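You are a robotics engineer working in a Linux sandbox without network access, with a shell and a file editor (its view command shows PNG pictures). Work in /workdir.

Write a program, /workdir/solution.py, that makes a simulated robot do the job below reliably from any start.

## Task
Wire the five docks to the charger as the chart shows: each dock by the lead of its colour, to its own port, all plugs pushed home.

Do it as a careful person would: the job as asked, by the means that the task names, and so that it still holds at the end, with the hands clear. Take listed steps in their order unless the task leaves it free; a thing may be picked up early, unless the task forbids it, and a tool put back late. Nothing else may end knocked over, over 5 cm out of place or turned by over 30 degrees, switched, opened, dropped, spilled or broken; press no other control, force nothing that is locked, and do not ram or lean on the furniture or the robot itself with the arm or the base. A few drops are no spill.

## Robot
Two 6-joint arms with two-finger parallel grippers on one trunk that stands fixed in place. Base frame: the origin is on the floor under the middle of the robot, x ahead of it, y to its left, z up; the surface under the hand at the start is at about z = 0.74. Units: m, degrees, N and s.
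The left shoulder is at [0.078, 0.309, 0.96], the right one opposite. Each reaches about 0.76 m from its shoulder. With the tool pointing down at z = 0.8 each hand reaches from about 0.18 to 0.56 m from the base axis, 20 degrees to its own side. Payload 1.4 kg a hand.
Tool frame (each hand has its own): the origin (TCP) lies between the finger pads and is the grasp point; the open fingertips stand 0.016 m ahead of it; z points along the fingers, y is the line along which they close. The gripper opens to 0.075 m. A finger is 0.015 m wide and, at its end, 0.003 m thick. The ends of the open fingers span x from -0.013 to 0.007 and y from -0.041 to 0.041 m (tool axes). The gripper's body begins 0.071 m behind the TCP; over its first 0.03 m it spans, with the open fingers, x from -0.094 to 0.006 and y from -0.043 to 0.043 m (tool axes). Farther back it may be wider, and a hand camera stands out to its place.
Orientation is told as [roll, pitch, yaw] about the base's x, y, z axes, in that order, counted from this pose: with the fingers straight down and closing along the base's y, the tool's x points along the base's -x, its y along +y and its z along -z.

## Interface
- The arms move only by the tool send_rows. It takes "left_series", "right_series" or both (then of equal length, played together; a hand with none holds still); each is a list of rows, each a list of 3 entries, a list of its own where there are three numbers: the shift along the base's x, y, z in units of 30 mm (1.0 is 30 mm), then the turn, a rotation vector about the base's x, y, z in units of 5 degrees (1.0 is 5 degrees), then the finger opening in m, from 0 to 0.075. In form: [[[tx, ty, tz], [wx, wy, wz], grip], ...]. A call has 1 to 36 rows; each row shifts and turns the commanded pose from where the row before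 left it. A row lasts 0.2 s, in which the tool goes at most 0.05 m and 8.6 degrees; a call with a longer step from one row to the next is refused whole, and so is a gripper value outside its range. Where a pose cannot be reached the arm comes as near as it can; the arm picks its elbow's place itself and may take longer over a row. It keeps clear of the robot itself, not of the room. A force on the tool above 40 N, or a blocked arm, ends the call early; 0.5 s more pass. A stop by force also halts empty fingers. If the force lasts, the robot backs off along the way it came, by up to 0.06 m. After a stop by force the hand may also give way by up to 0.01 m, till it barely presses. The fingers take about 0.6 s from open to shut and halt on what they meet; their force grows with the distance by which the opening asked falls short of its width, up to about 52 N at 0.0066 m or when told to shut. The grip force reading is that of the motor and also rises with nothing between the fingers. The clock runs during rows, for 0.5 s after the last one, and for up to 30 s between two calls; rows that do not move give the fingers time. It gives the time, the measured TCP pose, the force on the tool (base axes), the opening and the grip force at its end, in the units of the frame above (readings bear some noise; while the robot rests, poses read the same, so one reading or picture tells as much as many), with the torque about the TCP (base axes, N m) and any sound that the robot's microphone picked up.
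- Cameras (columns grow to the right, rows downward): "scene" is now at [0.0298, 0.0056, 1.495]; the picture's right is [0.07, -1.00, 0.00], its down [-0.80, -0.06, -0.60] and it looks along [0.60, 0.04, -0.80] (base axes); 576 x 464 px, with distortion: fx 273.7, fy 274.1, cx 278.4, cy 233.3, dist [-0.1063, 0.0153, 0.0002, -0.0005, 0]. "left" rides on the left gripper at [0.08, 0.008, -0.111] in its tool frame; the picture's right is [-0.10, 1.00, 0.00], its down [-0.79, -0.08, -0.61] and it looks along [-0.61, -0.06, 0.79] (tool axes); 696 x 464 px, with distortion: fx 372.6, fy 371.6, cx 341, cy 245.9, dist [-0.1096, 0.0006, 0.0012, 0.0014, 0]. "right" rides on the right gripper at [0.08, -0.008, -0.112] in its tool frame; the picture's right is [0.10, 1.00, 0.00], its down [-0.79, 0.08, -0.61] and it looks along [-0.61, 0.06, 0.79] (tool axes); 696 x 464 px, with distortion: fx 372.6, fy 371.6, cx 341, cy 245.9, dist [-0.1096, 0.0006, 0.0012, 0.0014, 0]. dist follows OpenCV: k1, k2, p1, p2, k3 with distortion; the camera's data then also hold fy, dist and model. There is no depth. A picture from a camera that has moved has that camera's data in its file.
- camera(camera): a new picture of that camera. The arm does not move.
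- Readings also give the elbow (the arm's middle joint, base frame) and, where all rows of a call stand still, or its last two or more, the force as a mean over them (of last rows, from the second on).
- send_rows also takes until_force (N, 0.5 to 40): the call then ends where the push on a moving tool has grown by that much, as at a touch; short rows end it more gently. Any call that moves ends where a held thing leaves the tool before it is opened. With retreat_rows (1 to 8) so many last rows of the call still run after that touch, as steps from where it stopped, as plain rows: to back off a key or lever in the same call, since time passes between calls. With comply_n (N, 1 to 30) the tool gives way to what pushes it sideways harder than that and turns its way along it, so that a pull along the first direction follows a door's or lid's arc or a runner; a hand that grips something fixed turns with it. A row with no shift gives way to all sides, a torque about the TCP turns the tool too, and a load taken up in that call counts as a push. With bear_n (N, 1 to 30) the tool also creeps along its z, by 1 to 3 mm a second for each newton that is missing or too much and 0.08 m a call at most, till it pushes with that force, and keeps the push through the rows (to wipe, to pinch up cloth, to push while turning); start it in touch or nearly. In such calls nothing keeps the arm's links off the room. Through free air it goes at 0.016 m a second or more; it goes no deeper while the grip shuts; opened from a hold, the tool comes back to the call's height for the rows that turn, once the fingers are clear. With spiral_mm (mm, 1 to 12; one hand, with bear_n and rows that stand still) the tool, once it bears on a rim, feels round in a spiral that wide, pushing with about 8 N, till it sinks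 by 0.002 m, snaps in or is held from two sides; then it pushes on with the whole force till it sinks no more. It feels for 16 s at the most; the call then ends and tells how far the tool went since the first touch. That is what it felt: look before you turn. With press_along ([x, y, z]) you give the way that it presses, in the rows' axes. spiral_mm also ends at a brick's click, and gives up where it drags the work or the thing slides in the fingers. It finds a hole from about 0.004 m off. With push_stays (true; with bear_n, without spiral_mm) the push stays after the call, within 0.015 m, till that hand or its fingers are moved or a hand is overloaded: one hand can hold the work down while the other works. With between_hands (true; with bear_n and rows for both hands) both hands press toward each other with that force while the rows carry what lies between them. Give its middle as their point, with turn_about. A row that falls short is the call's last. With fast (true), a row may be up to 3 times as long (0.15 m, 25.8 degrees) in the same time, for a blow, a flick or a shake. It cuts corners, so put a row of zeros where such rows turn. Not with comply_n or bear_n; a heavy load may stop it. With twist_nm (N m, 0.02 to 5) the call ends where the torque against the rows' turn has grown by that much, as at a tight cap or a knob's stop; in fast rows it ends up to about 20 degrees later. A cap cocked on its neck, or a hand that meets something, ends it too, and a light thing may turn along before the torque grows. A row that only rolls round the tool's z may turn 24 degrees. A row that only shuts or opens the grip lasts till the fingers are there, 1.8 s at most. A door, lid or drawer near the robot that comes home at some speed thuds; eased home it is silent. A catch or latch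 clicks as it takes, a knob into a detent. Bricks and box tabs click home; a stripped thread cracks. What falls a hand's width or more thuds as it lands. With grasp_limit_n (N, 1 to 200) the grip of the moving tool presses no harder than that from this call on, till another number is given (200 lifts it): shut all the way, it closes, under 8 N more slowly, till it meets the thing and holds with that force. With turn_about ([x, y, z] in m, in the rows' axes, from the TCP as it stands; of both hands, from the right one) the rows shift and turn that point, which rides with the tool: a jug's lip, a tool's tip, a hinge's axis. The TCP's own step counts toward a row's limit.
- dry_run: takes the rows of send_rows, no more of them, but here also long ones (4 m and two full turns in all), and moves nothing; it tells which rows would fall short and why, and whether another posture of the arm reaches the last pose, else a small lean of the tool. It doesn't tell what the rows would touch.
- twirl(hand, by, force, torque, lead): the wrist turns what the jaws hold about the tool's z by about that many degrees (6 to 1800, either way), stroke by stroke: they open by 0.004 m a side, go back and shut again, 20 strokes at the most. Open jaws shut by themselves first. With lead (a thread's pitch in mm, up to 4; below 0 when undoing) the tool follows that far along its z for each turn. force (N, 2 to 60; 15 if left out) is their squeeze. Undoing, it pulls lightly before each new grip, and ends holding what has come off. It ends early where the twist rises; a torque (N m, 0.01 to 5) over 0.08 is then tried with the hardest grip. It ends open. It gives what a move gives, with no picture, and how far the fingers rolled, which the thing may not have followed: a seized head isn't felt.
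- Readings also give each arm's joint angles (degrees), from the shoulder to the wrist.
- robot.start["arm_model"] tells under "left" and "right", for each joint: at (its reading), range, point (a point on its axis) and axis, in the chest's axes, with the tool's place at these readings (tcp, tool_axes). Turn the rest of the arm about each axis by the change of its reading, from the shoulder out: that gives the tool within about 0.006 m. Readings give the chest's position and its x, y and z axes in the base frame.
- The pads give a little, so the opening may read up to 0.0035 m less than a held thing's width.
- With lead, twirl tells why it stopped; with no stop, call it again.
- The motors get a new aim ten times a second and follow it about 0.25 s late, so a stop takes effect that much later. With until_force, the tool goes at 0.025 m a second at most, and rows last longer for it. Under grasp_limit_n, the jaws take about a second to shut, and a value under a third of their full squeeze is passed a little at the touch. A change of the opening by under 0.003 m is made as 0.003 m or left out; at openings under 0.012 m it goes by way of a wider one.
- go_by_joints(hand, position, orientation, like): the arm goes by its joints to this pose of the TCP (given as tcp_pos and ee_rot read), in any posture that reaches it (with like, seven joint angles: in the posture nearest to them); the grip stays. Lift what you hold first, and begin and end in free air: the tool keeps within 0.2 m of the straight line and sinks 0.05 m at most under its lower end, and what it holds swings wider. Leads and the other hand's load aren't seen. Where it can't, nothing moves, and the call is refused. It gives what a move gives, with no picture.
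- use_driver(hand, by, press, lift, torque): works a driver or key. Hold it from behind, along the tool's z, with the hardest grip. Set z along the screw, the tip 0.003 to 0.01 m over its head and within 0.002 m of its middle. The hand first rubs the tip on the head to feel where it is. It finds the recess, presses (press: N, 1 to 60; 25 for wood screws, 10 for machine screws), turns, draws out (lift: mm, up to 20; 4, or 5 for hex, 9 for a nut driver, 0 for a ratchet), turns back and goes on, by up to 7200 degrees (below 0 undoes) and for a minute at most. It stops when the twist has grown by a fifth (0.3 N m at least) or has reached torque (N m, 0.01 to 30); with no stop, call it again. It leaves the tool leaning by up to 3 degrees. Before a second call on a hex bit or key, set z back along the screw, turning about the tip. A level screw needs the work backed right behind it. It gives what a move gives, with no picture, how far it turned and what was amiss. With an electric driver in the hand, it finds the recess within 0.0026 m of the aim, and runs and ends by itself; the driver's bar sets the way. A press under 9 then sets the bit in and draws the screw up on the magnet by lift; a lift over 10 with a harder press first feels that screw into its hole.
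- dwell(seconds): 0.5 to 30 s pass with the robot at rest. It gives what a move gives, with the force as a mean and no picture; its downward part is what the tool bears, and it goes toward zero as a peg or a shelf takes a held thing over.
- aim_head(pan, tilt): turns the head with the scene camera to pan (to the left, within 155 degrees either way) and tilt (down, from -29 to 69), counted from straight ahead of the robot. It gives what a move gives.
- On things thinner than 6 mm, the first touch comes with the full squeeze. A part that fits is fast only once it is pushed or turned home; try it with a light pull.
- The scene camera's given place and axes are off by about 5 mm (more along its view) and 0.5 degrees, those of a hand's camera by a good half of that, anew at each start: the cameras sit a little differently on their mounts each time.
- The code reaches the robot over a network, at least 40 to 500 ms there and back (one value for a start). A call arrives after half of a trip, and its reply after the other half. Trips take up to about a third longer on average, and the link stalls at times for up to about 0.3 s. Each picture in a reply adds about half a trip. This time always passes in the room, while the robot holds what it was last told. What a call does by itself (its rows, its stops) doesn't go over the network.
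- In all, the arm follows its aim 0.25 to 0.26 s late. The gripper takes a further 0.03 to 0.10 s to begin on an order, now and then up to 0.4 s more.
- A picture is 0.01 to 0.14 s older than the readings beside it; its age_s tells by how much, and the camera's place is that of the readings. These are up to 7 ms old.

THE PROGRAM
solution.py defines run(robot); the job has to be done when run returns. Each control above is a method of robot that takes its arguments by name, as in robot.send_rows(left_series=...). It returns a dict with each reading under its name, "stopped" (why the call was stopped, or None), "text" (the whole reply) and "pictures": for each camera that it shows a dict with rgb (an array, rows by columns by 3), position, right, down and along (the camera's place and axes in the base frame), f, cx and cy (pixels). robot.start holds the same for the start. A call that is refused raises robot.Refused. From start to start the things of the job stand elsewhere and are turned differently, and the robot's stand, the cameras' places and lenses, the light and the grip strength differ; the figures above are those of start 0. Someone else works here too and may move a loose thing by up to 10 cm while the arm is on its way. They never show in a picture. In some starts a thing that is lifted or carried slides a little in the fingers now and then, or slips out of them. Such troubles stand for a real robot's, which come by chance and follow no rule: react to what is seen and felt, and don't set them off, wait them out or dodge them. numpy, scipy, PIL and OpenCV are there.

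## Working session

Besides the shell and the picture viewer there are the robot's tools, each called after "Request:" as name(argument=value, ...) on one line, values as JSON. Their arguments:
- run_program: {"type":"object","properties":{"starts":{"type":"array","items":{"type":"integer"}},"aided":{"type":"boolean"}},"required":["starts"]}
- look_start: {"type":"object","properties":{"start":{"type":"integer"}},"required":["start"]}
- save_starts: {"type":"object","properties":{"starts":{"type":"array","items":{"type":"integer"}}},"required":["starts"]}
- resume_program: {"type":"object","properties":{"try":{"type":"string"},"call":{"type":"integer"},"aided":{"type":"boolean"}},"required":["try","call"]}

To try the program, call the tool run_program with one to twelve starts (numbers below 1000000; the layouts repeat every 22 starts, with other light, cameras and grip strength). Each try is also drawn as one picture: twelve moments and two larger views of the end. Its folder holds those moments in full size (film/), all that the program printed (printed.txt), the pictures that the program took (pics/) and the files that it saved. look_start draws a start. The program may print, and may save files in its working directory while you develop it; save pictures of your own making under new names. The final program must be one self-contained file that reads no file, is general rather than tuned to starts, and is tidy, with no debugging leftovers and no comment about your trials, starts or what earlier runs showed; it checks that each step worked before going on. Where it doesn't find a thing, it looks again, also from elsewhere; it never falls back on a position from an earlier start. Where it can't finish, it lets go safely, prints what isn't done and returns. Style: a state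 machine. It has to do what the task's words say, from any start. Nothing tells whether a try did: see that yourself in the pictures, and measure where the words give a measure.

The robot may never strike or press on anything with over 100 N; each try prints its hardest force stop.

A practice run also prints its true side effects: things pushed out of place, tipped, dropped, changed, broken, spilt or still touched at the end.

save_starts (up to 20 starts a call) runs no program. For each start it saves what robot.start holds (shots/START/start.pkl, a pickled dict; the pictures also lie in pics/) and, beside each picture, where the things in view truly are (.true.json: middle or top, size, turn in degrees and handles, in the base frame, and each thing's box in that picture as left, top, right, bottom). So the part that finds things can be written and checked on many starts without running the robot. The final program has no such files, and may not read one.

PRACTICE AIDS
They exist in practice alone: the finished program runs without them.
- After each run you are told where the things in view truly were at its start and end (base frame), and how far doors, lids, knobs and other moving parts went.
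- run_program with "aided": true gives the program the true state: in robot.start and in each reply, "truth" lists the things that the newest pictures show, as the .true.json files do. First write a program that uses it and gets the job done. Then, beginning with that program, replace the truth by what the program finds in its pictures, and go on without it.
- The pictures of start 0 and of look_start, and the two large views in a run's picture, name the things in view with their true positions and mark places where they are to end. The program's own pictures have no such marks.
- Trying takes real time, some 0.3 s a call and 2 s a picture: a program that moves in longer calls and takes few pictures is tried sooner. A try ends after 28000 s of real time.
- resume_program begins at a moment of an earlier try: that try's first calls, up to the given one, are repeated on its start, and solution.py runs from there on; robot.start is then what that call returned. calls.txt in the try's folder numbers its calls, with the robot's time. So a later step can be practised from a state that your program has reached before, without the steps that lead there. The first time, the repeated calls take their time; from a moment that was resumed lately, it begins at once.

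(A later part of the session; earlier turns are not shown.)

```bash
cd /workdir && cat src/p5_plug.py
```

```text
# ----------------------------------------------------------------------------
# Plugs: found roughly from the head, then fitted to their outline in a hand's view.
# ----------------------------------------------------------------------------

BODY, THICK = 0.027, 0.011
NOSE = BODY / 2 + 0.01                          # from the body's middle to the metal tip's end
WIDTH = {"flat": 0.017, "small": 0.013}
FELT = {"flat": 0.016, "small": 0.012, "on its side": 0.01}     # the opening that reads in a grip
LYING = TABLE + THICK / 2
BRINK = 0.012                                   # a cord this near the table's edge runs over it
SIGNS = np.array(list(itertools.product((-1, 1), repeat=3)))
RING = np.stack([np.zeros(8), np.cos(np.arange(8) * np.pi / 4), np.sin(np.arange(8) * np.pi / 4)], -1)
BOOT = np.vstack([RING * 0.0036 - EX * x for x in (BODY / 2, BODY / 2 + 0.0085)])
ROLLS = np.arange(-75, 91, 15) * DEG
RISES = np.arange(-0.009, 0.013, 0.0002)
CORD = np.vstack([RING * 0.003 - EX * (BODY / 2 + 0.008), RING * 0.0045 - EX * 0.04 - EZ * 0.002])


class Eye:
    """Tells the leads' colours in one camera, given how it shows the docks and the table."""

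    colours = tint(list(PALETTE.values()))

    def __init__(self, white, ground):
        self.white, self.ground = white, ground - white

    def shares(self, rgb):
        """For each lead, how much of its colour each pixel has."""
        hue, colours = tint(rgb) - self.white - self.ground, self.colours - self.ground
        lean = hue @ colours.T / length(colours)
        return ((lean / length(colours)) * (lean == lean.max(-1, keepdims=True))
                * (lean > length(hue)[..., None] * np.cos(30 * DEG)))

    def masks(self, view):
        """For each lead, the pixels that show it."""
        masks = (self.shares(blur(view.rgb, 0.6)) > 0.42).astype(np.uint8)
        return cv2.morphologyEx(cv2.morphologyEx(masks, cv2.MORPH_OPEN, disc(1)), cv2.MORPH_CLOSE, disc(1))

    def cover(self, view, lead):
        """How much of each pixel the lead covers; not a number where another lead may hide it."""
        masks = self.masks(view)
        mask, others = masks[..., lead], np.delete(masks, lead, -1).max(-1)
        colour = np.exp(self.colours[lead] @ TINT_AXES)
        chroma = blur(view.rgb, 0.6) @ ((colour - colour.mean()) / np.exp(self.white @ TINT_AXES)).astype(np.float32)
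        low, high = cv2.erode(chroma, disc(3)), cv2.dilate(chroma, disc(3))
        edge = (chroma - low) / (high - low + 1e-3)
        cover = np.maximum(cv2.erode(mask, disc(2)), edge * cv2.dilate(mask, disc(1)))
        return np.where(cv2.dilate(cv2.morphologyEx(others, cv2.MORPH_OPEN, disc(2)), disc(2)), np.nan, cover)


class Plug:
    """A plug's place; its own x points to its tip."""

    def __init__(self, centre, yaw, width, tilt=0.0, roll=0.0, thick=THICK):
        self.centre, self.width, self.thick = np.array(centre, float), width, thick
        self.yaw, self.tilt, self.roll = wrap(yaw), tilt, roll

    @property
    def axes(self):
        return turn(2, self.yaw) @ turn(0, self.roll) @ turn(1, -self.tilt)

    @property
    def kind(self):
        return "flat" if self.width > 0.014 else "small"

    @property
    def tip(self):
        return self.centre + self.axes[:, 0] * NOSE

    @property
    def rear(self):
        return self.centre - self.axes[:, 0] * BODY / 2

    def rolled(self, roll):
        """This plug on the table, rolled about its own axis."""
        height = (self.width * abs(np.sin(roll)) + THICK * np.cos(roll)) / 2
        return Plug([*self.centre[:2], TABLE + height], self.yaw, self.width, roll=roll)

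    def outline(self, view, pixels, corners):
        """How far inside the outline of a convex part each pixel is, from 0 to 1."""
        uv = view.project(self.centre + corners @ self.axes.T)
        hull = uv[cv2.convexHull(uv.astype(np.float32), returnPoints=False)[:, 0]]
        out = (np.roll(hull, -1, 0) - hull)[:, ::-1] * [1, -1]
        out /= length(out)[:, None] + 1e-9
        return np.clip(0.5 - (pixels @ out.T - (hull * out).sum(1)).max(1) / 3, 0, 1)

    def misfit(self, view, pixels, cover, glare=False):
        """Difference between a lead's cover of some pixels and this plug's outline.

        With glare, the top face need not show the lead's colour.
        """
        half = np.array([BODY, self.width, self.thick]) / 2
        body = (SIGNS[:, None] * (half - 0.0007 * (1 - np.eye(3)))).reshape(-1, 3)
        least = solid = np.maximum(self.outline(view, pixels, body), self.outline(view, pixels, BOOT))
        most = np.maximum(solid, self.outline(view, pixels, CORD))
        if (view.origin - self.centre) @ self.axes[:, 0] > half[0]:
            metal = SIGNS * [0.005, half[1] - 0.002, 0.0028] + EX * (NOSE - 0.005)
            least = least * (1 - self.outline(view, pixels, metal))
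        if glare:
            top = self.outline(view, pixels, SIGNS * [half[0], half[1] + 0.002, 0.004] + EZ * (half[2] + 0.003))
            least, most = self.outline(view, pixels, body) * (1 - top), np.maximum(most, top)
        return cover - np.clip(cover, least, most), least


def window(view, cover, point, radius):
    """Every other pixel round a point, and the cover there."""
    r = radius * view.lens[0, 0] / max((point - view.origin) @ view.axes[:, 2], 0.08)
    rows, columns = np.indices(cover.shape)
    pixels = np.stack([columns, rows], -1)[((rows + columns) % 2 == 0) & ~np.isnan(cover)]
    pixels = pixels[length(pixels - view.project(point)) < r]
    return pixels.astype(float), cover[pixels[:, 1], pixels[:, 0]]


def fit_plug(view, cover, guess, doubt, glare=False):
    """Refines a plug in a view; doubt: of its x, y, z, yaw, width and tilt about its front edge.

    Glare goes with a view from behind, where colour outside the outline is mostly the cord.
    Gives the plug and the share of its outline that the picture contradicts.
    """
    pixels = window(view, cover, guess.centre, 0.028)

    def plug(x):
        x = (x - 1) * doubt
        new = Plug(guess.centre, guess.yaw + x[3], guess.width + x[4], guess.tilt + x[5], guess.roll, guess.thick)
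        new.centre += guess.axes @ (x[:3] - EZ * np.sin(x[5]) * BODY / 2)
        return new

    def misfit(x):
        errors = plug(x).misfit(view, *pixels, glare)[0]
        return np.r_[errors / np.hypot(1, glare * errors.clip(0) / 0.4), x - 1]

    rises = np.arange(-2.25, 2.3, 0.5) if doubt[2] else [0.0]
    tilts = [0, -1, -2, -3] if doubt[5] else [0]
    start = min((np.array([0, 0, z, 0, 0, tilt]) + 1 for z in rises for tilt in tilts), key=lambda x: length(misfit(x)))
    best = plug(least_squares(misfit, start, diff_step=1e-3, max_nfev=25, xtol=1e-3).x)
    errors, inside = best.misfit(view, *pixels, glare)
    return best, ((errors ** 2 * np.where(errors < 0, 1, 0.25)).sum() + 5) / (inside.sum() + 5)


def front_edge(view, eye, lead, plug):
    """For each rise of a plug's front edge, seen from behind: does its colour end there, and how sharply."""
    across = np.linspace(-0.27, 0.27, 13)[:, None] * plug.width
    edge = EX * (BODY / 2 - 0.001) + EZ * (plug.thick / 2 + RISES[:, None, None]) + EY * across
    strip = view.sample(view.rgb, plug.centre + edge @ plug.axes.T, cv2.INTER_CUBIC).mean(1)
    rgb = ndimage.gaussian_filter1d(strip / np.exp(eye.white @ TINT_AXES), 1.0, axis=0)
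    hue, (u, v) = tint(rgb + 8), eye.colours[lead] / length(eye.colours[lead])
    noise = 0.02 + 1 / (abs(rgb).mean(1) + 2)
    coloured = ((hue @ [u, v] - abs(hue @ [v, -u]) / 2 - noise) / 0.05).clip(0, 1)
    sharp = length(np.gradient(np.sqrt(rgb.clip(0) + 10), axis=0))
    return ndimage.convolve1d(coloured, np.sign(np.arange(-12, 13)) / 12, mode="nearest"), sharp / (sharp + 0.3)


def edge_tilt(ends, sharp):
    """The tilt that brings the front edge to the sharpest line near where the colour ends."""
    near = np.exp(-((RISES - RISES[ends.argmax()]) / 0.0015) ** 2 / 2)
    return np.arcsin(RISES[(sharp * near).argmax()] / BODY)


class Hold:
    """How a plug sits in a hand: where its rear face is, and the tool's pitch that makes it level."""

    def __init__(self, plug, tool):
        tcp, axes = tool
        self.rear, self.width, self.thick = (plug.rear - tcp) @ axes * [1, 0, 1], plug.width, plug.thick
        self.pitch = self.first_pitch = np.arcsin(axes[:, 2] @ plug.axes[:, 0])
        self.evidence = np.zeros((2, len(RISES)))

    def plug(self, tool, pitch=None):
        tcp, axes = tool
        own = axes @ tool_axes(0, self.pitch if pitch is None else pitch).T
        yaw, roll, dip = Rotation.from_matrix(own).as_euler("ZXY")
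        return Plug(tcp + axes @ self.rear + own[:, 0] * BODY / 2, yaw, self.width, -dip, roll, self.thick)

    def refit(self, view, eye, lead):
        """Takes in one more picture from the hand; gives the share of the outline that it contradicts."""
        tcp, axes = view.tool
        doubt = [0, 0.001, 0.003, 0, 0.0003, 0]
        plug, error = fit_plug(view, eye.cover(view, lead), self.plug(view.tool), doubt, glare=True)
        self.rear = (plug.rear - tcp) @ axes
        ends, sharp = front_edge(view, eye, lead, self.plug(view.tool, self.first_pitch))
        jump = (RISES - np.sin(self.first_pitch - self.pitch) * BODY) / (0.005 if self.evidence.any() else 0.014)
        self.evidence = 0.6 * self.evidence + [ends - jump ** 2, sharp]
        self.pitch = self.first_pitch - edge_tilt(*self.evidence)
        return error


def fit_from_behind(view, eye, lead, guess):
    """Fits a plug that is about to be taken from behind. A cord that arches lifts its rear."""
    cover, doubt = eye.cover(view, lead), [0.0003, 0.005, 0.002, 3 * DEG, 0.001]
    plug, error = fit_plug(view, cover, guess, doubt + [0], glare=True)
    ends, sharp = front_edge(view, eye, lead, plug)
    ends = ends - (RISES / 0.014) ** 2
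    plug.centre[2] -= 0.001                     # glare makes the top face look higher
    if ends.max() > 0.8:
        tilt, rear = edge_tilt(ends, sharp), plug.rear
        plug.tilt = tilt if tilt < -3.5 * DEG else 0.0
        plug.centre += rear - plug.rear
        return plug, error
    tilted, less = fit_plug(view, cover, guess, doubt + [8 * DEG])
    if tilted.rear[2] > guess.rear[2] + 0.0065 and less < error + 0.05:
        return tilted, less * 0.75
    return plug, error


def best_roll(view, cover, plug, rolls):
    """A twisted cord rolls its plug: tells which of some rolls fits a view best."""
    doubt = [0.003, 0.005, 0.001, 3 * DEG, 0.0003, 0]
    return min(rolls, key=lambda roll: fit_plug(view, cover, plug.rolled(roll), doubt)[1])


def table_grid(near, reach):
    """Points a millimetre apart, at the height of a lying plug's middle."""
    steps = np.arange(-reach, reach, 0.001)
    return np.stack(np.meshgrid(near[0] + steps, near[1] + steps, [LYING], indexing="ij"), -1)[:, :, 0]


def plugs_in_view(view, cover, near, reach):
    """The plugs of one lead that lie on the table within a reach of a place."""
    grid = table_grid(near, reach)
    flat = view.sample(cover, grid)
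    hidden = np.isnan(flat)
    flat[hidden] = (blur(np.nan_to_num(flat), 4) / (blur(~hidden, 4) + 1e-3))[hidden] > 0.4
    body = cv2.morphologyEx(flat, cv2.MORPH_OPEN, disc(5))
    found = []
    for at in peaks(blur(flat, 5) * cv2.dilate(cv2.erode(flat, disc(5)), disc(2)), 0.5, 22, 3):
        close = length(grid - grid[tuple(at)]) < 0.022
        centre = np.average(grid[close], 0, body[close] + 1e-9)
        pixels = window(view, cover, centre, 0.032)
        guesses = [Plug(centre, yaw, 0.015) for yaw in np.arange(0, 360, 15) * DEG]
        errors = np.array([(guess.misfit(view, *pixels)[0] ** 2).sum() for guess in guesses])
        ends = (errors.argmin(), (errors.argmin() + 12) % 24)
        plug, error = min((fit_plug(view, cover, guesses[k], [.005, .005, 0, 15 * DEG, .002, 0]) for k in ends),
                          key=lambda fit: fit[1])
        if error < 0.25 and 0.009 < plug.width < 0.02:
            found.append(plug)
    return found


class Surroundings:
    """How other leads lie round a plug, as a hand sees it from above."""

    def __init__(self, view, masks, lead, plug):
        grid = table_grid(plug.centre, 0.11)
        own = view.sample(masks[..., lead].copy(), grid)
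        others = view.sample(np.delete(masks, lead, -1).max(-1), grid)
        x, y, _ = np.moveaxis((grid - plug.centre) @ plug.axes, -1, 0)
        beside = abs(y) - plug.width / 2
        self.covered = others[(beside < -0.002) & (x > -0.02) & (x < BODY / 2)].sum() > 12
        self.flanked = others[(beside < 0.011) & (x > -0.013) & (x < 0.009)].sum() > 12
        labels = cv2.connectedComponents(own)[1]
        joined = np.isin(labels, labels[(beside < 0) & (abs(x) < BODY / 2) & (own > 0)])
        near, beyond = (cv2.dilate(part.astype(np.uint8), disc(10)) for part in (joined, own & ~joined))
        self.pinned = (near & beyond & others)[np.hypot(x, y) < 0.1].sum() > 12


def cord_pieces(view, masks, lead, near):
    """Straight pieces of a lead's cord round a place, each with its distance from any other lead or plug."""
    grid = table_grid(near, 0.16) - EZ * 0.003
    own = view.sample(masks[..., lead].copy(), grid)
    others = view.sample(np.delete(masks, lead, -1).max(-1), grid) | cv2.morphologyEx(own, cv2.MORPH_OPEN, disc(4))
    clear = cv2.distanceTransform(1 - others, cv2.DIST_L2, 3) * 0.001
    points = grid[own > 0]
    for point, free in zip(points[::25], clear[own > 0][::25]):
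        piece = points[length(points - point) < 0.014]
        if len(piece) > 40 and free > 0.005:
            _, spread, directions = np.linalg.svd(piece - piece.mean(0), full_matrices=False)
            if spread[1] < 0.27 * spread[0]:
                yield Plug(piece.mean(0), bearing(directions[0]), 0.007), free


def largest_hull(mask):
    """The convex hull of the largest part of a table map, closed over the cords that cross it."""
    closed = cv2.morphologyEx(mask.astype(np.uint8), cv2.MORPH_CLOSE, disc(5))
    parts = blobs(cv2.morphologyEx(closed, cv2.MORPH_OPEN, disc(8)), 1)
    if not parts:
        raise Setback("no table in view")
    return cv2.fillConvexPoly(np.zeros_like(closed), cv2.convexHull(parts[0].astype(np.int32)), 1)


class Tabletop:
    """The head's view of the table: its extent, where the leads run and their loose plugs."""

    def __init__(self, view, eye, hiding):
        free = np.ones(view.rgb.shape[:2], np.uint8)
        for low, high in hiding:
            corners = view.project((low + high) / 2 + SIGNS * (high - low) / 2)
            cv2.fillConvexPoly(free, cv2.convexHull(corners.round().astype(np.int32)), 0)
        points = MAP + EZ * LYING
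        top, free = view.sample(view.rgb, points, cv2.INTER_CUBIC), view.sample(free, points, cv2.INTER_NEAREST)
        hue, lit = tint(blur(top, 1.5)) - eye.white - eye.ground, top.sum(-1) > 120
        surely, surface = (largest_hull(plain & lit) for plain in (length(hue) < 0.08, bare(hue)))
        surface[:int(np.median(surely.argmax(0)[surely.any(0)]))] = 0
        self.inland = cv2.distanceTransform(np.pad(surface, 1), cv2.DIST_L2, 3)[1:-1, 1:-1] * CELL
        self.shares = ((eye.shares(top) - 0.15) / 0.85).clip(0, 1) * (surface * free)[..., None]
        self.plugs = [self.find_plugs(share) for share in np.moveaxis(self.shares, -1, 0)]

    def cord(self, lead):
        """Points of the table where a lead shows."""
        parts = blobs(self.shares[..., lead] > 0.2, 25)
        return np.vstack([np.empty((0, 3))] + [MAP[part[:, 1], part[:, 0]] + EZ * LYING for part in parts])

    def free_end(self, lead, last_place, other_end):
        """Where a plug that does not show is: past the table's edge, covered in its place or at its cord's end."""
        cord = self.cord(lead)
        brink = cord[self.margin(cord) < BRINK]
        if not len(cord) or (not len(brink) and last_place is not None and length(cord - last_place).min() < 0.04):
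            return None
        points = brink if len(brink) else cord
        return points[length(points - other_end).argmax()]

    @staticmethod
    def at(image, points):
        cells = ((points - MAP[0, 0])[..., :2] / CELL).round().astype(int).clip(0, np.array(MAP.shape[:2]) - 1)
        return image[tuple(np.moveaxis(cells, -1, 0))]

    def margin(self, points):
        """How far points are from the table's edge."""
        return self.at(self.inland, points)

    def hazard(self, points, headings, lead):
        """For points and headings of a lead, a cost for being near another lead or the table's edge."""
        others = np.delete(self.shares, lead, -1).max(-1) < 0.3
        clear = cv2.distanceTransform(others.astype(np.uint8), cv2.DIST_L2, 3) * CELL
        middles, rears, tails = (points[..., None, :] - back * turn(2, headings)[..., 0] for back in (0, 0.015, 0.08))
        return (5 * (0.035 - self.at(clear, middles)).clip(0) + 5 * (0.025 - self.at(clear, rears)).clip(0)
                + 20 * (0.055 - self.margin(middles)).clip(0) + 20 * (0.03 - self.margin(tails)).clip(0))

    @staticmethod
    def find_plugs(share):
        found = []
        for at in peaks(blur(share, 2.2), 0.6, 14, 3):
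            centre = MAP[tuple(at)]
            for _ in range(3):
                weight = share * (length(MAP - centre) < 0.017)
                centre = np.average(MAP.reshape(-1, 3), 0, weight.ravel())
            near = length(MAP - centre) < 0.05
            offsets, weight = MAP[near] - centre, share[near]
            yaws = np.arange(0, 360, 5) * DEG
            x, y, _ = np.moveaxis(offsets @ turn(2, yaws), -1, 0)
            body = (abs(x) < BODY / 2 + 0.002) & (abs(y) < 0.008)
            tail = (x < -BODY / 2) & (x > -0.035) & (abs(y) < 0.005)
            best = ((body + tail * 1.0 - (x > BODY / 2 + 0.003)) @ weight).argmax()
            width = weight @ ((abs(x[best]) < 0.01) & (abs(y[best]) < 0.016)) * CELL ** 2 / 0.02
            found.append(Plug(centre + EZ * LYING, yaws[best], width))
        return found
```

```bash
cd /workdir && cat src/p6_plan.py
```

```text
# ----------------------------------------------------------------------------
# Room to move: clearances, routes, grips and places to set a plug down.
# ----------------------------------------------------------------------------

PUSH_PITCH = 43 * DEG                           # keeps the hand off both the table and the socket's face
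PITCH_RANGE = np.array([35, 53]) * DEG
MOST_LEAN = 38 * DEG                            # how far the hand can roll with a plug on the table
PUSH_REACH = 0.38                               # an arm pushes badly farther to the side of its shoulder
HOVER = 0.055
SPREAD = 0.012                                  # how much wider than a thing the fingers open
LEASH = 0.43                                    # how far apart the ends of a cord may be taken
CRUISE = TABLE + 0.085                          # takes the fingers over the cords of seated plugs
STAGES = np.stack(np.meshgrid(np.arange(0.21, 0.62, 0.015), np.arange(-0.72, 0.721, 0.03), [LYING],
                              indexing="ij"), -1)[:, :, 0]
HEADINGS = np.arange(-180, 180, 15) * DEG
FINGER_SECTIONS = [(.002, .012, .003), (-.010, .007, .005), (.002, -.004, .009), (-.020, -.008, .010),
                   (-.002, -.025, .017), (-.035, -.025, .017), (-.005, -.05, .024), (-.035, -.05, .024),
                   (-.06, -.055, .024)]         # tool x, tool z, thickness
PALM = ([(x, y, -.086, .017) for x in (-.079, -.044, -.009) for y in (-.04, -.014, .014, .04)]
        + [(x, y, z, .007) for x in (-.087, -.001) for y in (-.05, .05) for z in (-.078, -.094)]
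        + [(-.044, 0, -.125, .035), (-.044, 0, -.166, .04), (.08, 0, -.111, .022), (.04, 0, -.115, .012)])
TRUNK = np.array([[[-.3, -.48, 0], [.17, .48, .852]], [[-.1, -.06, 0], [.08, .06, 1.6]],
                  [[0, .23, 0], [.135, .38, 1.0]], [[0, -.38, 0], [.135, -.23, 1.0]]])


def hand_spheres(opening):
    fingers = [(x, side * (opening + t) / 2, z, t / 2) for x, z, t in FINGER_SECTIONS for side in (-1, 1)]
    spheres = np.array(fingers + PALM)
    return spheres[:, :3], spheres[:, 3]


def gap(points, radii, boxes):
    """The least distance between any of some spheres (last but one axis) and some boxes."""
    least = np.full(points.shape[:-2], np.inf)
    for low, high in boxes:
        outside = np.maximum(np.maximum(low - points, points - high), 0)
        least = np.minimum(least, (length(outside) - radii).min(-1))
    return least


def box(point, low, high):
    return np.array([point + low, point + high])


def fixture_boxes(feet):
    """Boxes round the charger, the docks, what stands in them, the chart and all past the table's ends."""
    *docks, charger = feet
    boxes = [box(charger, -CHARGER * [0, .5, 0], CHARGER * [1, .5, 1]),
             box(charger, [0.02, -0.12, 0], [0.07, 0.12, 0.004]),
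             box(charger, [0.075, -0.6, 0], [0.4, 0.6, 0.35]),
             box(charger, [-0.5, -1, 0], [0.2, -0.81, 1]), box(charger, [-0.5, 0.84, 0], [0.2, 1, 0.35])]
    for foot in docks:
        boxes += [box(foot, -DOCK * [0, .5, 0], DOCK * [1, .5, 1]),
                  box(foot, [0.022, -0.025, 0], [0.072, 0.025, 0.245]),
                  box(foot, [-0.02, -0.01, 0], [0, 0.01, 0.009])]
    return boxes


def room(arm, tcp, axes, opening, boxes):
    """Clearance of the hand and forearm at true poses; below zero also where out of reach."""
    tcp, axes = np.broadcast_arrays(tcp[..., None], axes)
    shape, tcp, axes = tcp.shape[:-2], tcp[..., 0].reshape(-1, 3), axes.reshape(-1, 3, 3)
    q, margin = arm.joints_for(tcp, axes)
    result, fine = np.full(len(q), -1.0), margin > 2.5 * DEG
    centres, radii = hand_spheres(opening)
    read_tcp, read_axes, joints, hinges = arm.linkage.forward(q[fine])
    hand = tcp[fine, None] + centres @ np.swapaxes(axes[fine], 1, 2)
    forearm = joints[:, None, 3] + np.array([0, .2, .4])[:, None] * (joints[:, None, 2] - joints[:, None, 3])
    motor = joints[:, None, 4] - 0.065 * hinges[:, None, 4]
    own = gap(read_tcp[:, None] + centres @ np.swapaxes(read_axes, 1, 2), radii, TRUNK)
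    result[fine] = np.min([gap(hand, radii, boxes), gap(forearm, 0.05, boxes), gap(motor, 0.04, boxes),
                           np.where(own > 0, own + 0.02, -1),
                           (hand[..., 2] - radii)[:, -len(PALM):].min(1) - TABLE], 0)
    return result.reshape(shape)


def by_joints(arm, poses):
    """Rows through some poses with the joints moving evenly between them."""
    knots = np.array([arm.linkage.inverse(p - arm.model[SHIFT], a)[0] for p, a in poses])
    spans = [max(abs(b - a).max() / (6 * DEG), 1e-6) for a, b in zip(knots, knots[1:])]
    spans = np.r_[0, np.cumsum(np.maximum(spans, length(np.diff([p for p, _ in poses], axis=0)) / 0.03))]
    total = spans[-1]
    marks = np.r_[np.linspace(0, total, int(total) + 3)[1:-1], total - np.array([.3, .08, 0]) * min(total / 2, 1)]
    tcp, axes, _, _ = arm.linkage.forward(np.stack([np.interp(marks, spans, q) for q in knots.T], -1))
    return tcp + arm.model[SHIFT], axes


def route(arm, goal, boxes, anchor=None, cruise=CRUISE):
    """Rows to a pose that keep clear of all, and within a cord's length of its anchor; or None."""
    start = arm.pose
    ends = [room(arm, *pose, arm.grip, boxes) for pose in (start, goal)]
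    if ends[1] < 0:
        return None
    lifts = [EZ * up - EX * back for up in (0, 0.045, 0.09, 0.16, 0.24) for back in (0, 0.04, 0.09)]
    ways = sorted(itertools.product(lifts, repeat=2), key=lambda pair: length(pair[0]) + length(pair[1]))
    middle = np.array([0.33, (start[0][1] + goal[0][1]) / 2, 0.96]), tool_axes(0, 0)
    for wanted, detour, (rise, fall) in itertools.product((0.022, 0.008), ([], [middle]), ways):
        poses = [start, (start[0] + rise, start[1]), *detour, (goal[0] + fall, goal[1]), goal]
        for tcp, axes in (arm.sweep(poses, 0.03, 6.5 * DEG), by_joints(arm, poses)):
            way_out, way_in = length(tcp - start[0]), length(tcp - goal[0])
            needed = np.minimum(wanted, np.minimum(ends[0] + way_out / 4, ends[1] + way_in / 4) - 0.003)
            floor = np.minimum(cruise, np.minimum(start[0][2] + way_out * 0.6, goal[0][2] + way_in * 0.6)) - 0.004
            taut = anchor is not None and length(tcp - anchor).max() > 0.01 + max(
                LEASH, length(start[0] - anchor), length(goal[0] - anchor))
            if ((tcp[:, 2] >= floor).all() and not taut
                    and arm.joints_for(tcp, axes)[1].min() > 0.6 * DEG
                    and abs(np.diff(arm.joints_for(tcp, axes)[0], axis=0)).max(initial=0) < 30 * DEG
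                    and (room(arm, tcp, axes, arm.grip, boxes) >= needed).all()):
                return tcp, axes
    return None


class Grip:
    """A way to hold a lying plug by its sides: from behind or (flipped) from its tip."""

    def __init__(self, arm, pitch, roll=0.0, flipped=False):
        self.arm, self.pitch, self.roll, self.flipped = arm, pitch, roll, flipped
        self.steep = pitch < PITCH_RANGE[0]
        self.can_push = not self.steep and not flipped

    def pose(self, centre, yaw, tilt=0.0):
        """The tool's pose; a steep grip takes the plug's upper part, above any cord beside it."""
        frame = turn(2, yaw + np.pi * self.flipped) @ turn(0, self.roll) @ turn(1, tilt if self.flipped else -tilt)
        axes = frame @ tool_axes(0, self.pitch)
        behind, low = 0.007 - 0.005 * self.pitch / PUSH_PITCH, 0.001 if self.steep or self.roll else 0.003
        return centre - frame @ [behind, 0, low] - axes @ FINGERTIP, axes

    def room(self, centre, yaw, boxes, opening=0.03, tilt=0.0):
        tcp, axes = self.pose(centre, yaw, tilt)
        return np.minimum(*(room(self.arm, tcp + EZ * up, axes, opening, boxes) for up in (0, HOVER)))

    def tipping(self, stage, sense, boxes):
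        """The pose that tips a plug over from its side, and the way out from it; None without room."""
        tcp, axes = self.pose(stage.centre, stage.yaw)
        roll = spin(stage.axes[:, 0] * sense * 55 * DEG)
        tcp, axes, away = stage.centre + EZ * 0.003 + roll @ (tcp - stage.centre), roll @ axes, roll[:, 2]
        clear = room(self.arm, tcp + np.array([0 * EZ, EZ * 0.04, away * HOVER]), axes, 0.03, boxes).min() > 0.004
        return (tcp, axes, away) if clear else None

    def winding(self, centre, yaw):
        """The hand's yaw, counted on past a half turn as the arm's joints add up to it."""
        base = bearing(centre - self.arm.linkage.base)
        return base + wrap(yaw + np.pi * self.flipped - base)


class Planner:
    """Chooses grips, and places on the table to set a plug down."""

    def __init__(self, arms, fixtures):
        self.arms, self.fixtures, self.maps = arms, fixtures, {}

    def open_grips(self, plug, boxes, roll=0.0):
        """The grips with room at a plug, the plainer ones first; failing those, grips that lean aside.

        The grips for pushing have the given roll.
        """
        plain = ([(pitch * DEG, roll) for pitch in (43, 38, 48)] + [(pitch * DEG, 0) for pitch in (0, 15, 28, -12)])
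        leaning = [(pitch * DEG, side * 18 * DEG) for pitch in (0, 15, 28) for side in (-1, 1)]
        for choices in (plain, leaning):
            grips = [Grip(arm, *angles, flipped) for flipped in (False, True) for angles in choices
                     for arm in self.arms if not (flipped and angles[1] == roll != 0)]
            grips = [grip for grip in grips if grip.room(plug.centre, plug.yaw, boxes, plug.width + SPREAD) > 0.004]
            if grips:
                break
        return grips

    def reach(self, grip):
        """At which stages and headings a grip has room."""
        key = grip.arm, grip.pitch, grip.roll
        if key not in self.maps:
            self.maps[key] = np.stack([Grip(*key).room(STAGES, yaw, self.fixtures) for yaw in HEADINGS], -1) > 0.008
        return np.roll(self.maps[key], len(HEADINGS) // 2 * grip.flipped, -1)

    def pushers(self, home):
        """The arms that can push a plug home there."""
        def fit(arm):
            return min(room(arm, *Grip(arm, pitch).pose(home.centre - EX * back, 0), 0.03, self.fixtures)
                       for pitch in PUSH_PITCH + np.array([-4, 4]) * DEG for back in (0, 0.022))
        near = [arm for arm in self.arms if abs(arm.linkage.base[1] - home.centre[1]) < PUSH_REACH]
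        return [arm for arm in near if fit(arm) > 0] or [max(self.arms, key=fit)]

    def readiness(self, home, roll):
        """How surely a plug at each stage and heading can be taken in a grip for pushing it home."""
        return np.max([ndimage.uniform_filter(self.reach(Grip(arm, PUSH_PITCH, roll)) * 1.0, (3, 3, 5),
                                              mode=("constant", "constant", "wrap")) for arm in self.pushers(home)], 0)

    def cheapest(self, grips, plug, anchor, cost, boxes, tip_sense=0):
        """The grip and the stage with the least cost, given one for each stage and heading; or None.

        A cord that is bent far round from its other end, the anchor, springs back or loops.
        """
        options, chord = [], bearing(plug.centre - anchor)
        unturned = wrap(plug.yaw - chord) - wrap(bearing(STAGES - anchor) - chord)[..., None]
        for grip in grips:
            turns = grip.winding(STAGES[..., None, :], HEADINGS) - grip.winding(plug.centre, plug.yaw)
            bend = abs(unturned + turns)
            total = cost + 0.04 * abs(turns) + 0.05 * (bend + abs(grip.pitch)) + 3 * (bend - 100 * DEG).clip(0)
            total = np.where(self.reach(grip) & (abs(turns) < 170 * DEG), total, np.inf)
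            for at in zip(*np.unravel_index(np.argsort(total, None)[:200], total.shape)):
                stage = Plug(STAGES[at[:2]], HEADINGS[at[2]], plug.width)
                if (np.isfinite(total[at]) and grip.room(stage.centre, stage.yaw, boxes) > 0.006
                        and (not tip_sense or grip.tipping(stage, tip_sense, boxes))):
                    options.append((total[at], grip, stage))
                    break
        return min(options, key=lambda option: option[0])[1:] if options else None
```

```bash
cd /workdir && sed -n 1,400p src/p7_job.py
```

```text
# ----------------------------------------------------------------------------
# The job as a state machine: each state does one step, checks it and names the next.
#
# Cords that hook each other pull plugs out, so the work goes in this order: the dock
# plugs of the leads that lie the right way round; then the leads that lie the wrong
# way round are drawn out lengthwise to their docks' side; then the charger plugs of
# the former; last the latter, one whole lead at a time.
# ----------------------------------------------------------------------------

HEAD_POSES = [(0, 54), (18, 50), (-18, 50), (8, 44), (-8, 58)]
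SURVEY_POSES = [(0, 28, 0, 0.24), (24, 36, -13, 0.21), (-24, 36, 13, 0.21), (0, 42, 0, 0.19)]
LOOK_POSES = [(0, 0, 0, 0.2), (0, 12, 0, 0.2), (0, -12, 0, 0.2), (30, 0, 0, 0.2), (-30, 0, 0, 0.2),
              (0, 24, 0, 0.21), (0, 12, 0, 0.26), (0, 28, 0, 0.28), (0, 0, 0, 0.33), (0, 12, 0, 0.4)]
CHART_POSES = [(-28, 45, 0, 0.5), (-15, 50, 0, 0.5), (-38, 50, 0, 0.5), (0, 50, 0, 0.52), (15, 50, 0, 0.5)]
STROKES = [(18, 3), (25, 0), (29, 0), (33, 0), (22, 4), (36, 0)]    # newtons of push, degrees of rocking
AIM_HEIGHTS = [0.0008, 0.0023, -0.0007, 0.0008]
NOSE_UP = {"flat": DEG, "small": -DEG}          # a flat plug jams when its nose droops
TOW = 0.475                                     # how far past its port a crossed lead's plug is drawn
SKIM = 0.015                                    # a cord that is pushed back from higher up kinks and twists
PROUD = 0.002                                   # a plug that stands out farther is not home
MOST_TRIES, MOST_RESEATS, MOST_SETBACKS = 30, 6, 70


class End:
    """One end of a lead and the socket it belongs in."""

    def __init__(self, lead, kind, socket, name):
        self.lead, self.kind, self.socket, self.name = lead, kind, socket, name
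        self.other = self.plug = None
        self.seated = self.snapped = self.doubted = self.waiting = False
        self.crossed = self.told_apart = self.seen = self.tug_failed = self.on_side = False
        self.tries = self.fumbles = self.reseats = self.tows = self.tips = 0
        self.roll = 0.0
        self.stages, self.tugs = [], []

    @property
    def home(self):
        width, thick = (THICK, WIDTH[self.kind]) if self.on_side else (WIDTH[self.kind], THICK)
        return Plug(self.socket.point - EX * BODY / 2, 0, width, thick=thick)

    @property
    def place(self):
        return self.home.centre if self.seated or self.plug is None else self.plug.centre

    @property
    def span(self):
        """From this end's socket to the other's."""
        return self.other.socket.point - self.socket.point

    @property
    def lean(self):
        """The hand's roll for taking the plug by its sides."""
        return np.clip(self.roll, -MOST_LEAN, MOST_LEAN)

    @property
    def needs_tipping(self):
        return abs(self.roll - self.lean) > 20 * DEG

    @property
    def needs_tow(self):
        return (self.crossed and not self.socket.in_dock and not self.other.seated and self.tows < 4
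                and (self.place - self.socket.point)[1] * np.sign(self.span[1]) < TOW - 0.08)

    def swap(self, plug):
        """What was taken for this end is the lead's other one."""
        self.plug, self.other.plug = self.other.plug, plug
        self.told_apart = self.other.told_apart = True

    def rank(self):
        if self.needs_tow:
            step = 1, length(self.span)
        elif self.crossed:
            step = 3, -length(self.span), not self.socket.in_dock
        elif self.socket.in_dock:
            step = 0, -length(self.span)
        else:
            step = 2 if self.other.seated else 4, -self.place[1] * np.sign(self.span[1])
        return self.tries > MOST_TRIES / 2, step[0] > 2, self.waiting and step[0] < 3, *step


class Wiring:
    def __init__(self, robot):
        self.robot = robot
        self.arms = [Arm(robot, side) for side in SIDES]
        self.fixtures, self.ends = [], []
        self.end = self.grip = self.hold = self.taken = self.head_pose = None
        self.looks = self.setbacks = self.tip_sense = 0
        self.inspected = self.towing = False
        self.troubles = Setback, robot.Refused, ValueError, IndexError, cv2.error

    def run(self):
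        state = self.find_layout
        while state:
            try:
                state = state()
            except self.troubles as trouble:
                print(f"{state.__name__}: {trouble}")
                self.setbacks += 1
                state = self.recover if self.setbacks < MOST_SETBACKS else self.finish

    # -- helpers

    def fixed(self):
        return self.fixtures + [box(end.socket.point, [-0.04, -0.009, -0.006], [0, 0.009, 0.006])
                                for end in self.ends if end.seated]

    def obstacles(self, arm):
        return self.fixed() + [box(other.pose[0], [-0.14, -0.09, -0.02], [0.11, 0.09, 0.3])
                               for other in self.arms if other is not arm]

    def go(self, arm, pose, cruise=CRUISE, needed=True):
        """Takes a hand to a pose; tells if there was a way."""
        anchor = self.end.other.place if self.taken and self.end.other.seated else None
        way = route(arm, pose, self.obstacles(arm), anchor, cruise)
        if way:
            arm.travel(*way)
            arm.settle()
        elif needed:
            raise Setback(f"the {arm.side} hand finds no clear way")
        return bool(way)

    def park(self, but=None):
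        for arm in self.arms:
            place = np.array([0.22, 0.5 * np.sign(arm.linkage.base[1]), 1.0])
            if arm is not but and length(arm.pose[0] - place) > 0.02:
                self.go(arm, (place, tool_axes(0, 0)))

    def nearest_first(self, point):
        return sorted(self.arms, key=lambda arm: abs(arm.linkage.base[1] - point[1]))

    def head_view(self, number):
        pan, tilt = pose = HEAD_POSES[number % len(HEAD_POSES)]
        if pose != self.head_pose:
            self.robot.aim_head(pan=pan, tilt=tilt)
            self.head_pose = pose
        return View(self.robot.camera(camera="scene")["pictures"]["scene"])

    def views_of(self, point, arms, poses, most):
        """Hand views of a point, from the first few poses of each arm that have room."""
        for arm in arms:
            origin, camera = arm.camera_in_tool()
            left = most
            for yaw, pitch, roll, distance in poses:
                axes = tool_axes(yaw * DEG, pitch * DEG, roll * DEG)
                tcp = point - axes @ (origin + distance * camera @ [0, -np.sin(17 * DEG), np.cos(17 * DEG)])
                if left and room(arm, tcp, axes, arm.grip, self.fixed()) > 0.026:
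                    self.park(but=arm)
                    if self.go(arm, (tcp, axes), needed=False):
                        left -= 1
                        yield arm.look()

    def socket_shift(self, view, socket):
        """How far a socket shows from where the arm's model has it."""
        near = [other for other in self.survey.sockets
                if other.in_dock == socket.in_dock and length(other.point - socket.point) < 0.04]
        shift, score = face_shift(view, near, self.eyes[view.arm].masks(view).max(-1).astype(np.float32))
        if score < 0.3:
            raise Setback("the socket does not show")
        return shift

    # -- states: finding things

    def find_layout(self):
        self.park()
        self.looks += 1
        head = self.head_view(self.looks - 1)
        charger, docks, white = find_fixtures(head)
        self.chart = find_chart(head, white)
        self.survey = Survey(self.arms, head, charger, docks)
        self.fixtures = fixture_boxes(self.survey.feet)
        self.eyes = {"head": Eye(white, table_tint(head)[0])}
        return self.measure_sockets

    def survey_with(self, arm):
        """Shows a hand's camera the charger and the docks on its side, each from several places."""
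        survey, views = self.survey, []
        docks = sorted(survey.docks, key=lambda dock: abs(dock.point[1] - arm.linkage.base[1]))
        docks = [dock for dock in docks if dock is docks[0] or dock.point[1] * arm.linkage.base[1] > 0]
        for target in docks + [survey.ports[COUNT // 2]]:
            group = [target] if target.in_dock else survey.ports
            for yaw, pitch, roll, distance in SURVEY_POSES:
                poses = [(yaw * share, pitch - lower, roll, distance + more)
                         for more in (0, 0.025, 0.05) for share in (1, 0.6, 0.3) for lower in (0, 8, 16, 24)]
                for view in self.views_of(target.point, [arm], poses, 1):
                    reach = 0.015 if not target.in_dock else 0.025 if len(views) > 1 else 0.042
                    if survey.sight(arm, view, group, reach):
                        views.append(view)
                        survey.fit()
                        survey.sight(arm, view, [dock for dock in survey.docks if dock not in group], 0.008)
                        self.fixtures = fixture_boxes(survey.feet)
        if len(views) < 4:
            raise Setback(f"the {arm.side} hand sees too few sockets")
        survey.find_fingertips(arm, views)
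        faces = [view.sample(view.rgb, face_grid(dock.point - EZ * 0.008, 0.02, 0.008, 0))
                 for dock in survey.docks for owner, view, _ in dock.sightings if owner is arm]
        self.eyes[arm] = Eye(np.median(tint(faces), (0, 1, 2)), table_tint(*views)[0])

    def measure_sockets(self):
        survey = self.survey
        for arm in self.arms:
            self.survey_with(arm)
        self.park()
        survey.fit()
        if min(len(socket.sightings) for socket in survey.sockets) < 2:
            raise Setback("a socket was not found")
        for socket in survey.sockets:
            socket.learn_face()
        self.fixtures = fixture_boxes(survey.feet)
        self.planner = Planner(self.arms, self.fixtures)
        return self.read_chart

    def read_chart(self):
        """Reads the chart from the head and, where something hides part of it, also from the hands."""
        survey, columns = self.survey, [(None, 0)] * 3
        from_hands = self.views_of(self.chart[145, 240], self.arms, CHART_POSES, 3)
        for view in itertools.chain([survey.head], from_hands):
            rows = chart_rows(view, self.chart)
            if rows:
                read = map(best_match, chart_scores(rows, survey.docks, survey.ports))
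                columns = [max(both, key=lambda match: match[1]) for both in zip(columns, read)]
            matches, margins = zip(*columns)
            if min(margins) > 0.2:
                break
        if min(margins) < 0.13:
            raise Setback("the chart cannot be read")
        for lead, dock, port in sorted(zip(*matches)):
            name = list(PALETTE)[lead]
            print(f"chart: the {name} lead joins dock {dock + 1} and port {port + 1}, from the left")
            flat = End(lead, "flat", survey.ports[port], f"the {name} lead's charger plug")
            small = End(lead, "small", survey.docks[dock], f"the {name} lead's dock plug")
            flat.other, small.other = small, flat
            self.ends += [flat, small]
        return self.choose

    def follow_lead(self, flat, small):
        """Tells from the head's view which of a lead's loose plugs now lies where."""
        def cost(plugs):
            moved = sum(0.4 if new is None else 0 if end.plug is None else min(length(new.centre - end.place), 0.35)
                        for end, new in zip(loose, plugs))
            both = len(plugs) == 2 and None not in plugs
            return moved + 0.05 * sum(map(seen.index, plugs)) + (0.1 * (plugs[0].width < plugs[1].width) if both else 0)

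        loose = [end for end in (flat, small) if not end.seated]
        seen = self.table.plugs[flat.lead] + [None, None]
        plugs = min(itertools.permutations(seen, len(loose)), key=cost)
        for end, plug in sorted(zip(loose, plugs), key=lambda pair: pair[1] is None):
            point = None if plug else self.table.free_end(end.lead, end.plug and end.place, end.other.place)
            if point is not None:
                plug = Plug(point, bearing(point - end.other.place), WIDTH[end.kind])
            end.plug = plug or end.plug
        if len(loose) == 2 and flat.plug and small.plug:
            flat.crossed = small.crossed = (small.place - flat.place) @ flat.span < 0

    def choose(self):
        """Looks the table over and picks the plug to deal with next."""
        self.park()
        for arm in self.arms:
            if any("pop" in sound for sound in arm.heard):
                for end in self.ends:
                    end.doubted |= end.seated
            arm.heard.clear()
        if any(end.doubted for end in self.ends):
            return self.inspect
        self.table = Tabletop(self.survey.place_head(self.head_view(0)), self.eyes["head"], self.fixed())
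        for flat, small in zip(self.ends[::2], self.ends[1::2]):
            self.follow_lead(flat, small)
        return self.take_next

    def take_next(self):
        ends = [end for end in self.ends if not end.seated and end.tries < MOST_TRIES]
        if ends:
            self.end, self.inspected = min(ends, key=End.rank), False
            self.towing = self.end.needs_tow
            return self.locate
        if self.inspected:
            return self.finish
        for end in self.ends:
            end.doubted = end.seated
        self.inspected = True
        return self.inspect

    def spot(self, view, near, reach):
        """Notes the loose plugs of the lead at hand that a view shows; tells if the wanted one is there."""
        end, eye = self.end, self.eyes[view.arm]
        plugs = plugs_in_view(view, eye.cover(view, end.lead), near, reach)
        if end.other.seated:
            twin = np.array([end.other.place, view.on_plane(view.project(end.other.place), 2, LYING)])
            plugs = [plug for plug in plugs if length(plug.centre - twin).min() > 0.045]
        plugs.sort(key=lambda plug: length(plug.centre - end.place))
        nearer = [plug for plug in plugs
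                  if end.plug and length(plug.centre - end.place) < length(plug.centre - end.other.place)]
        for plug in plugs:
            if plug.kind == end.kind or end.other.seated or (end.told_apart and plug in nearer):
                end.plug, end.seen = plug, True
                self.around = Surroundings(view, eye.masks(view), end.lead, plug)
                return True
        if nearer:
            end.swap(nearer[0])
        return False

    def locate(self):
        """Finds the plug exactly, from above."""
        end = self.end
        end.tries += 1
        end.fumbles += 1
        guess, end.seen = end.plug, False
        if guess is not None:
            pushers = self.planner.pushers(end.home)
            arms = [grip.arm for grip in self.planner.open_grips(guess, self.fixed())
                    if grip.can_push and grip.arm in pushers and not self.towing][:1]
            arms += [arm for arm in self.nearest_first(guess.centre) if arm not in arms]
            for view in self.views_of(guess.centre, arms, LOOK_POSES, 2):
                if self.spot(view, guess.centre, 0.12):
                    return self.plan
                if end.plug is not guess:
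                    return self.choose
        return self.search

    def search(self):
        """Looks along the table for a plug that is not where it was thought to be."""
        end = self.end
        if end.fumbles % 2 and not self.dangles():
            middle = np.mean([socket.point for socket in self.survey.sockets], 0) * [1, 1, 0] - EX * 0.1 + EZ * LYING
            for near in middle + np.outer(np.linspace(-0.5, 0.5, 6), EY):
                for view in self.views_of(near, self.nearest_first(near)[:1], LOOK_POSES[-3:], 1):
                    if self.spot(view, near, 0.19):
                        return self.locate if end.tries < MOST_TRIES else self.choose
        return self.tug

    # -- states: taking a plug

    def stage_cost(self):
        """For each stage and heading, how badly it suits the plug at hand."""
        end, other = self.end, self.end.other
        moves, from_other = STAGES - end.place, STAGES - other.place
        cost = 20 * (length(from_other) - LEASH + 0.03).clip(0) * other.seated
        if self.towing:
            lane = sum(ahead.crossed and ahead.socket.in_dock and length(ahead.span) > length(end.span) + 1e-6
                       for ahead in self.ends)
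            cost += 4 * abs(STAGES[..., 0] - other.socket.point[0] + 0.065 + 0.05 * lane)
            cost += 2 * abs(STAGES[..., 1] - end.socket.point[1] - (TOW + 0.04 * lane) * np.sign(end.span[1]))
        else:
            cost += sum(0.6 * (length(STAGES - used) < 0.05) for used in end.stages)
            cost += length(moves) + 2 * (-moves @ end.plug.axes[:, 0]).clip(0) + (0.33 - length(from_other)).clip(0)
            cost += 0.5 * length(STAGES - end.home.centre)
        swing = 0.5 * (60 * DEG - abs(wrap(HEADINGS - end.plug.yaw))).clip(0) * end.needs_tipping
        return (cost[..., None] + self.table.hazard(STAGES, HEADINGS, end.lead) + swing
                + 1.5 * (1 - self.planner.readiness(end.home, end.lean)) + 0.25 * (abs(HEADINGS) - 75 * DEG).clip(0))

    def plan(self):
        """Takes the plug straight home if a grip allows, else first to a better place."""
        end, around = self.end, self.around
        if end.kind == "flat" != end.plug.kind and not end.needs_tipping:
            end.roll = np.copysign(90 * DEG, end.roll)
        grips = self.planner.open_grips(end.plug, self.fixed(), end.lean)
        if (around.covered or around.pinned) and not end.waiting and end.rank()[3] < 3:
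            end.waiting, end.tries, end.fumbles = True, end.tries - 1, end.fumbles - 1
            return self.take_next
        if end.fumbles % 3 == 0 or ((around.covered or self.table.margin(end.place) < 0.006) and not end.tug_failed):
            return self.tug
        end.tug_failed = False
        steep = [grip for grip in grips if grip.steep]
        direct = [grip for grip in grips if grip.can_push and grip.arm in self.planner.pushers(end.home)]
        awkward = end.needs_tipping or end.fumbles > 1 or (around.flanked and len(end.stages) < 3)
        if direct and not self.towing and not (steep and awkward):
            self.grip, self.stage = direct[0], None
            return self.grasp
        cost, first = self.stage_cost(), np.sign(end.roll) * (1 if end.tips % 2 else -1)
        for sense in (first, -first, 0) if end.needs_tipping else (0,):
            choice = self.planner.cheapest(steep or grips, end.plug, end.other.place, cost, self.fixed(), sense)
            if choice:
                (self.grip, self.stage), self.tip_sense = choice, sense
                return self.grasp
        return self.tug

    def last_look(self, view, grip, guess):
        """Fits a plug from just above it."""
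        eye, lead = self.eyes[grip.arm], self.end.lead
        if grip.steep:
            along, up = (0.004, 0) if grip.pitch < 20 * DEG else (0.0003, 0.002)
            plug, error = fit_plug(view, eye.cover(view, lead), guess, [along, 0.005, up, 3 * DEG, 0.001, 0])
        else:
            plug, error = fit_from_behind(view, eye, lead, guess)
        if error > 0.3:
            raise Setback(f"{self.end.name} does not lie where it was seen")
        return plug

    def descend(self, arm, tcp, axes):
        """Lowers the open fingers round what they are to take, and shuts them."""
        arm.move((tcp + EZ * 0.015, axes), (tcp, axes), step=0.008, free=False)
        off = arm.pose[0] - tcp
        if length(off) > 0.003:
            arm.move((tcp - 0.8 * off, axes), step=0.008, free=False)
        if arm.pose[0][2] > tcp[2] + 0.0045:
            raise Setback(f"something is in the fingers' way at {self.end.name}")
        arm.set_grip(0, 4)

    def feel(self, view, grip, plug):
```

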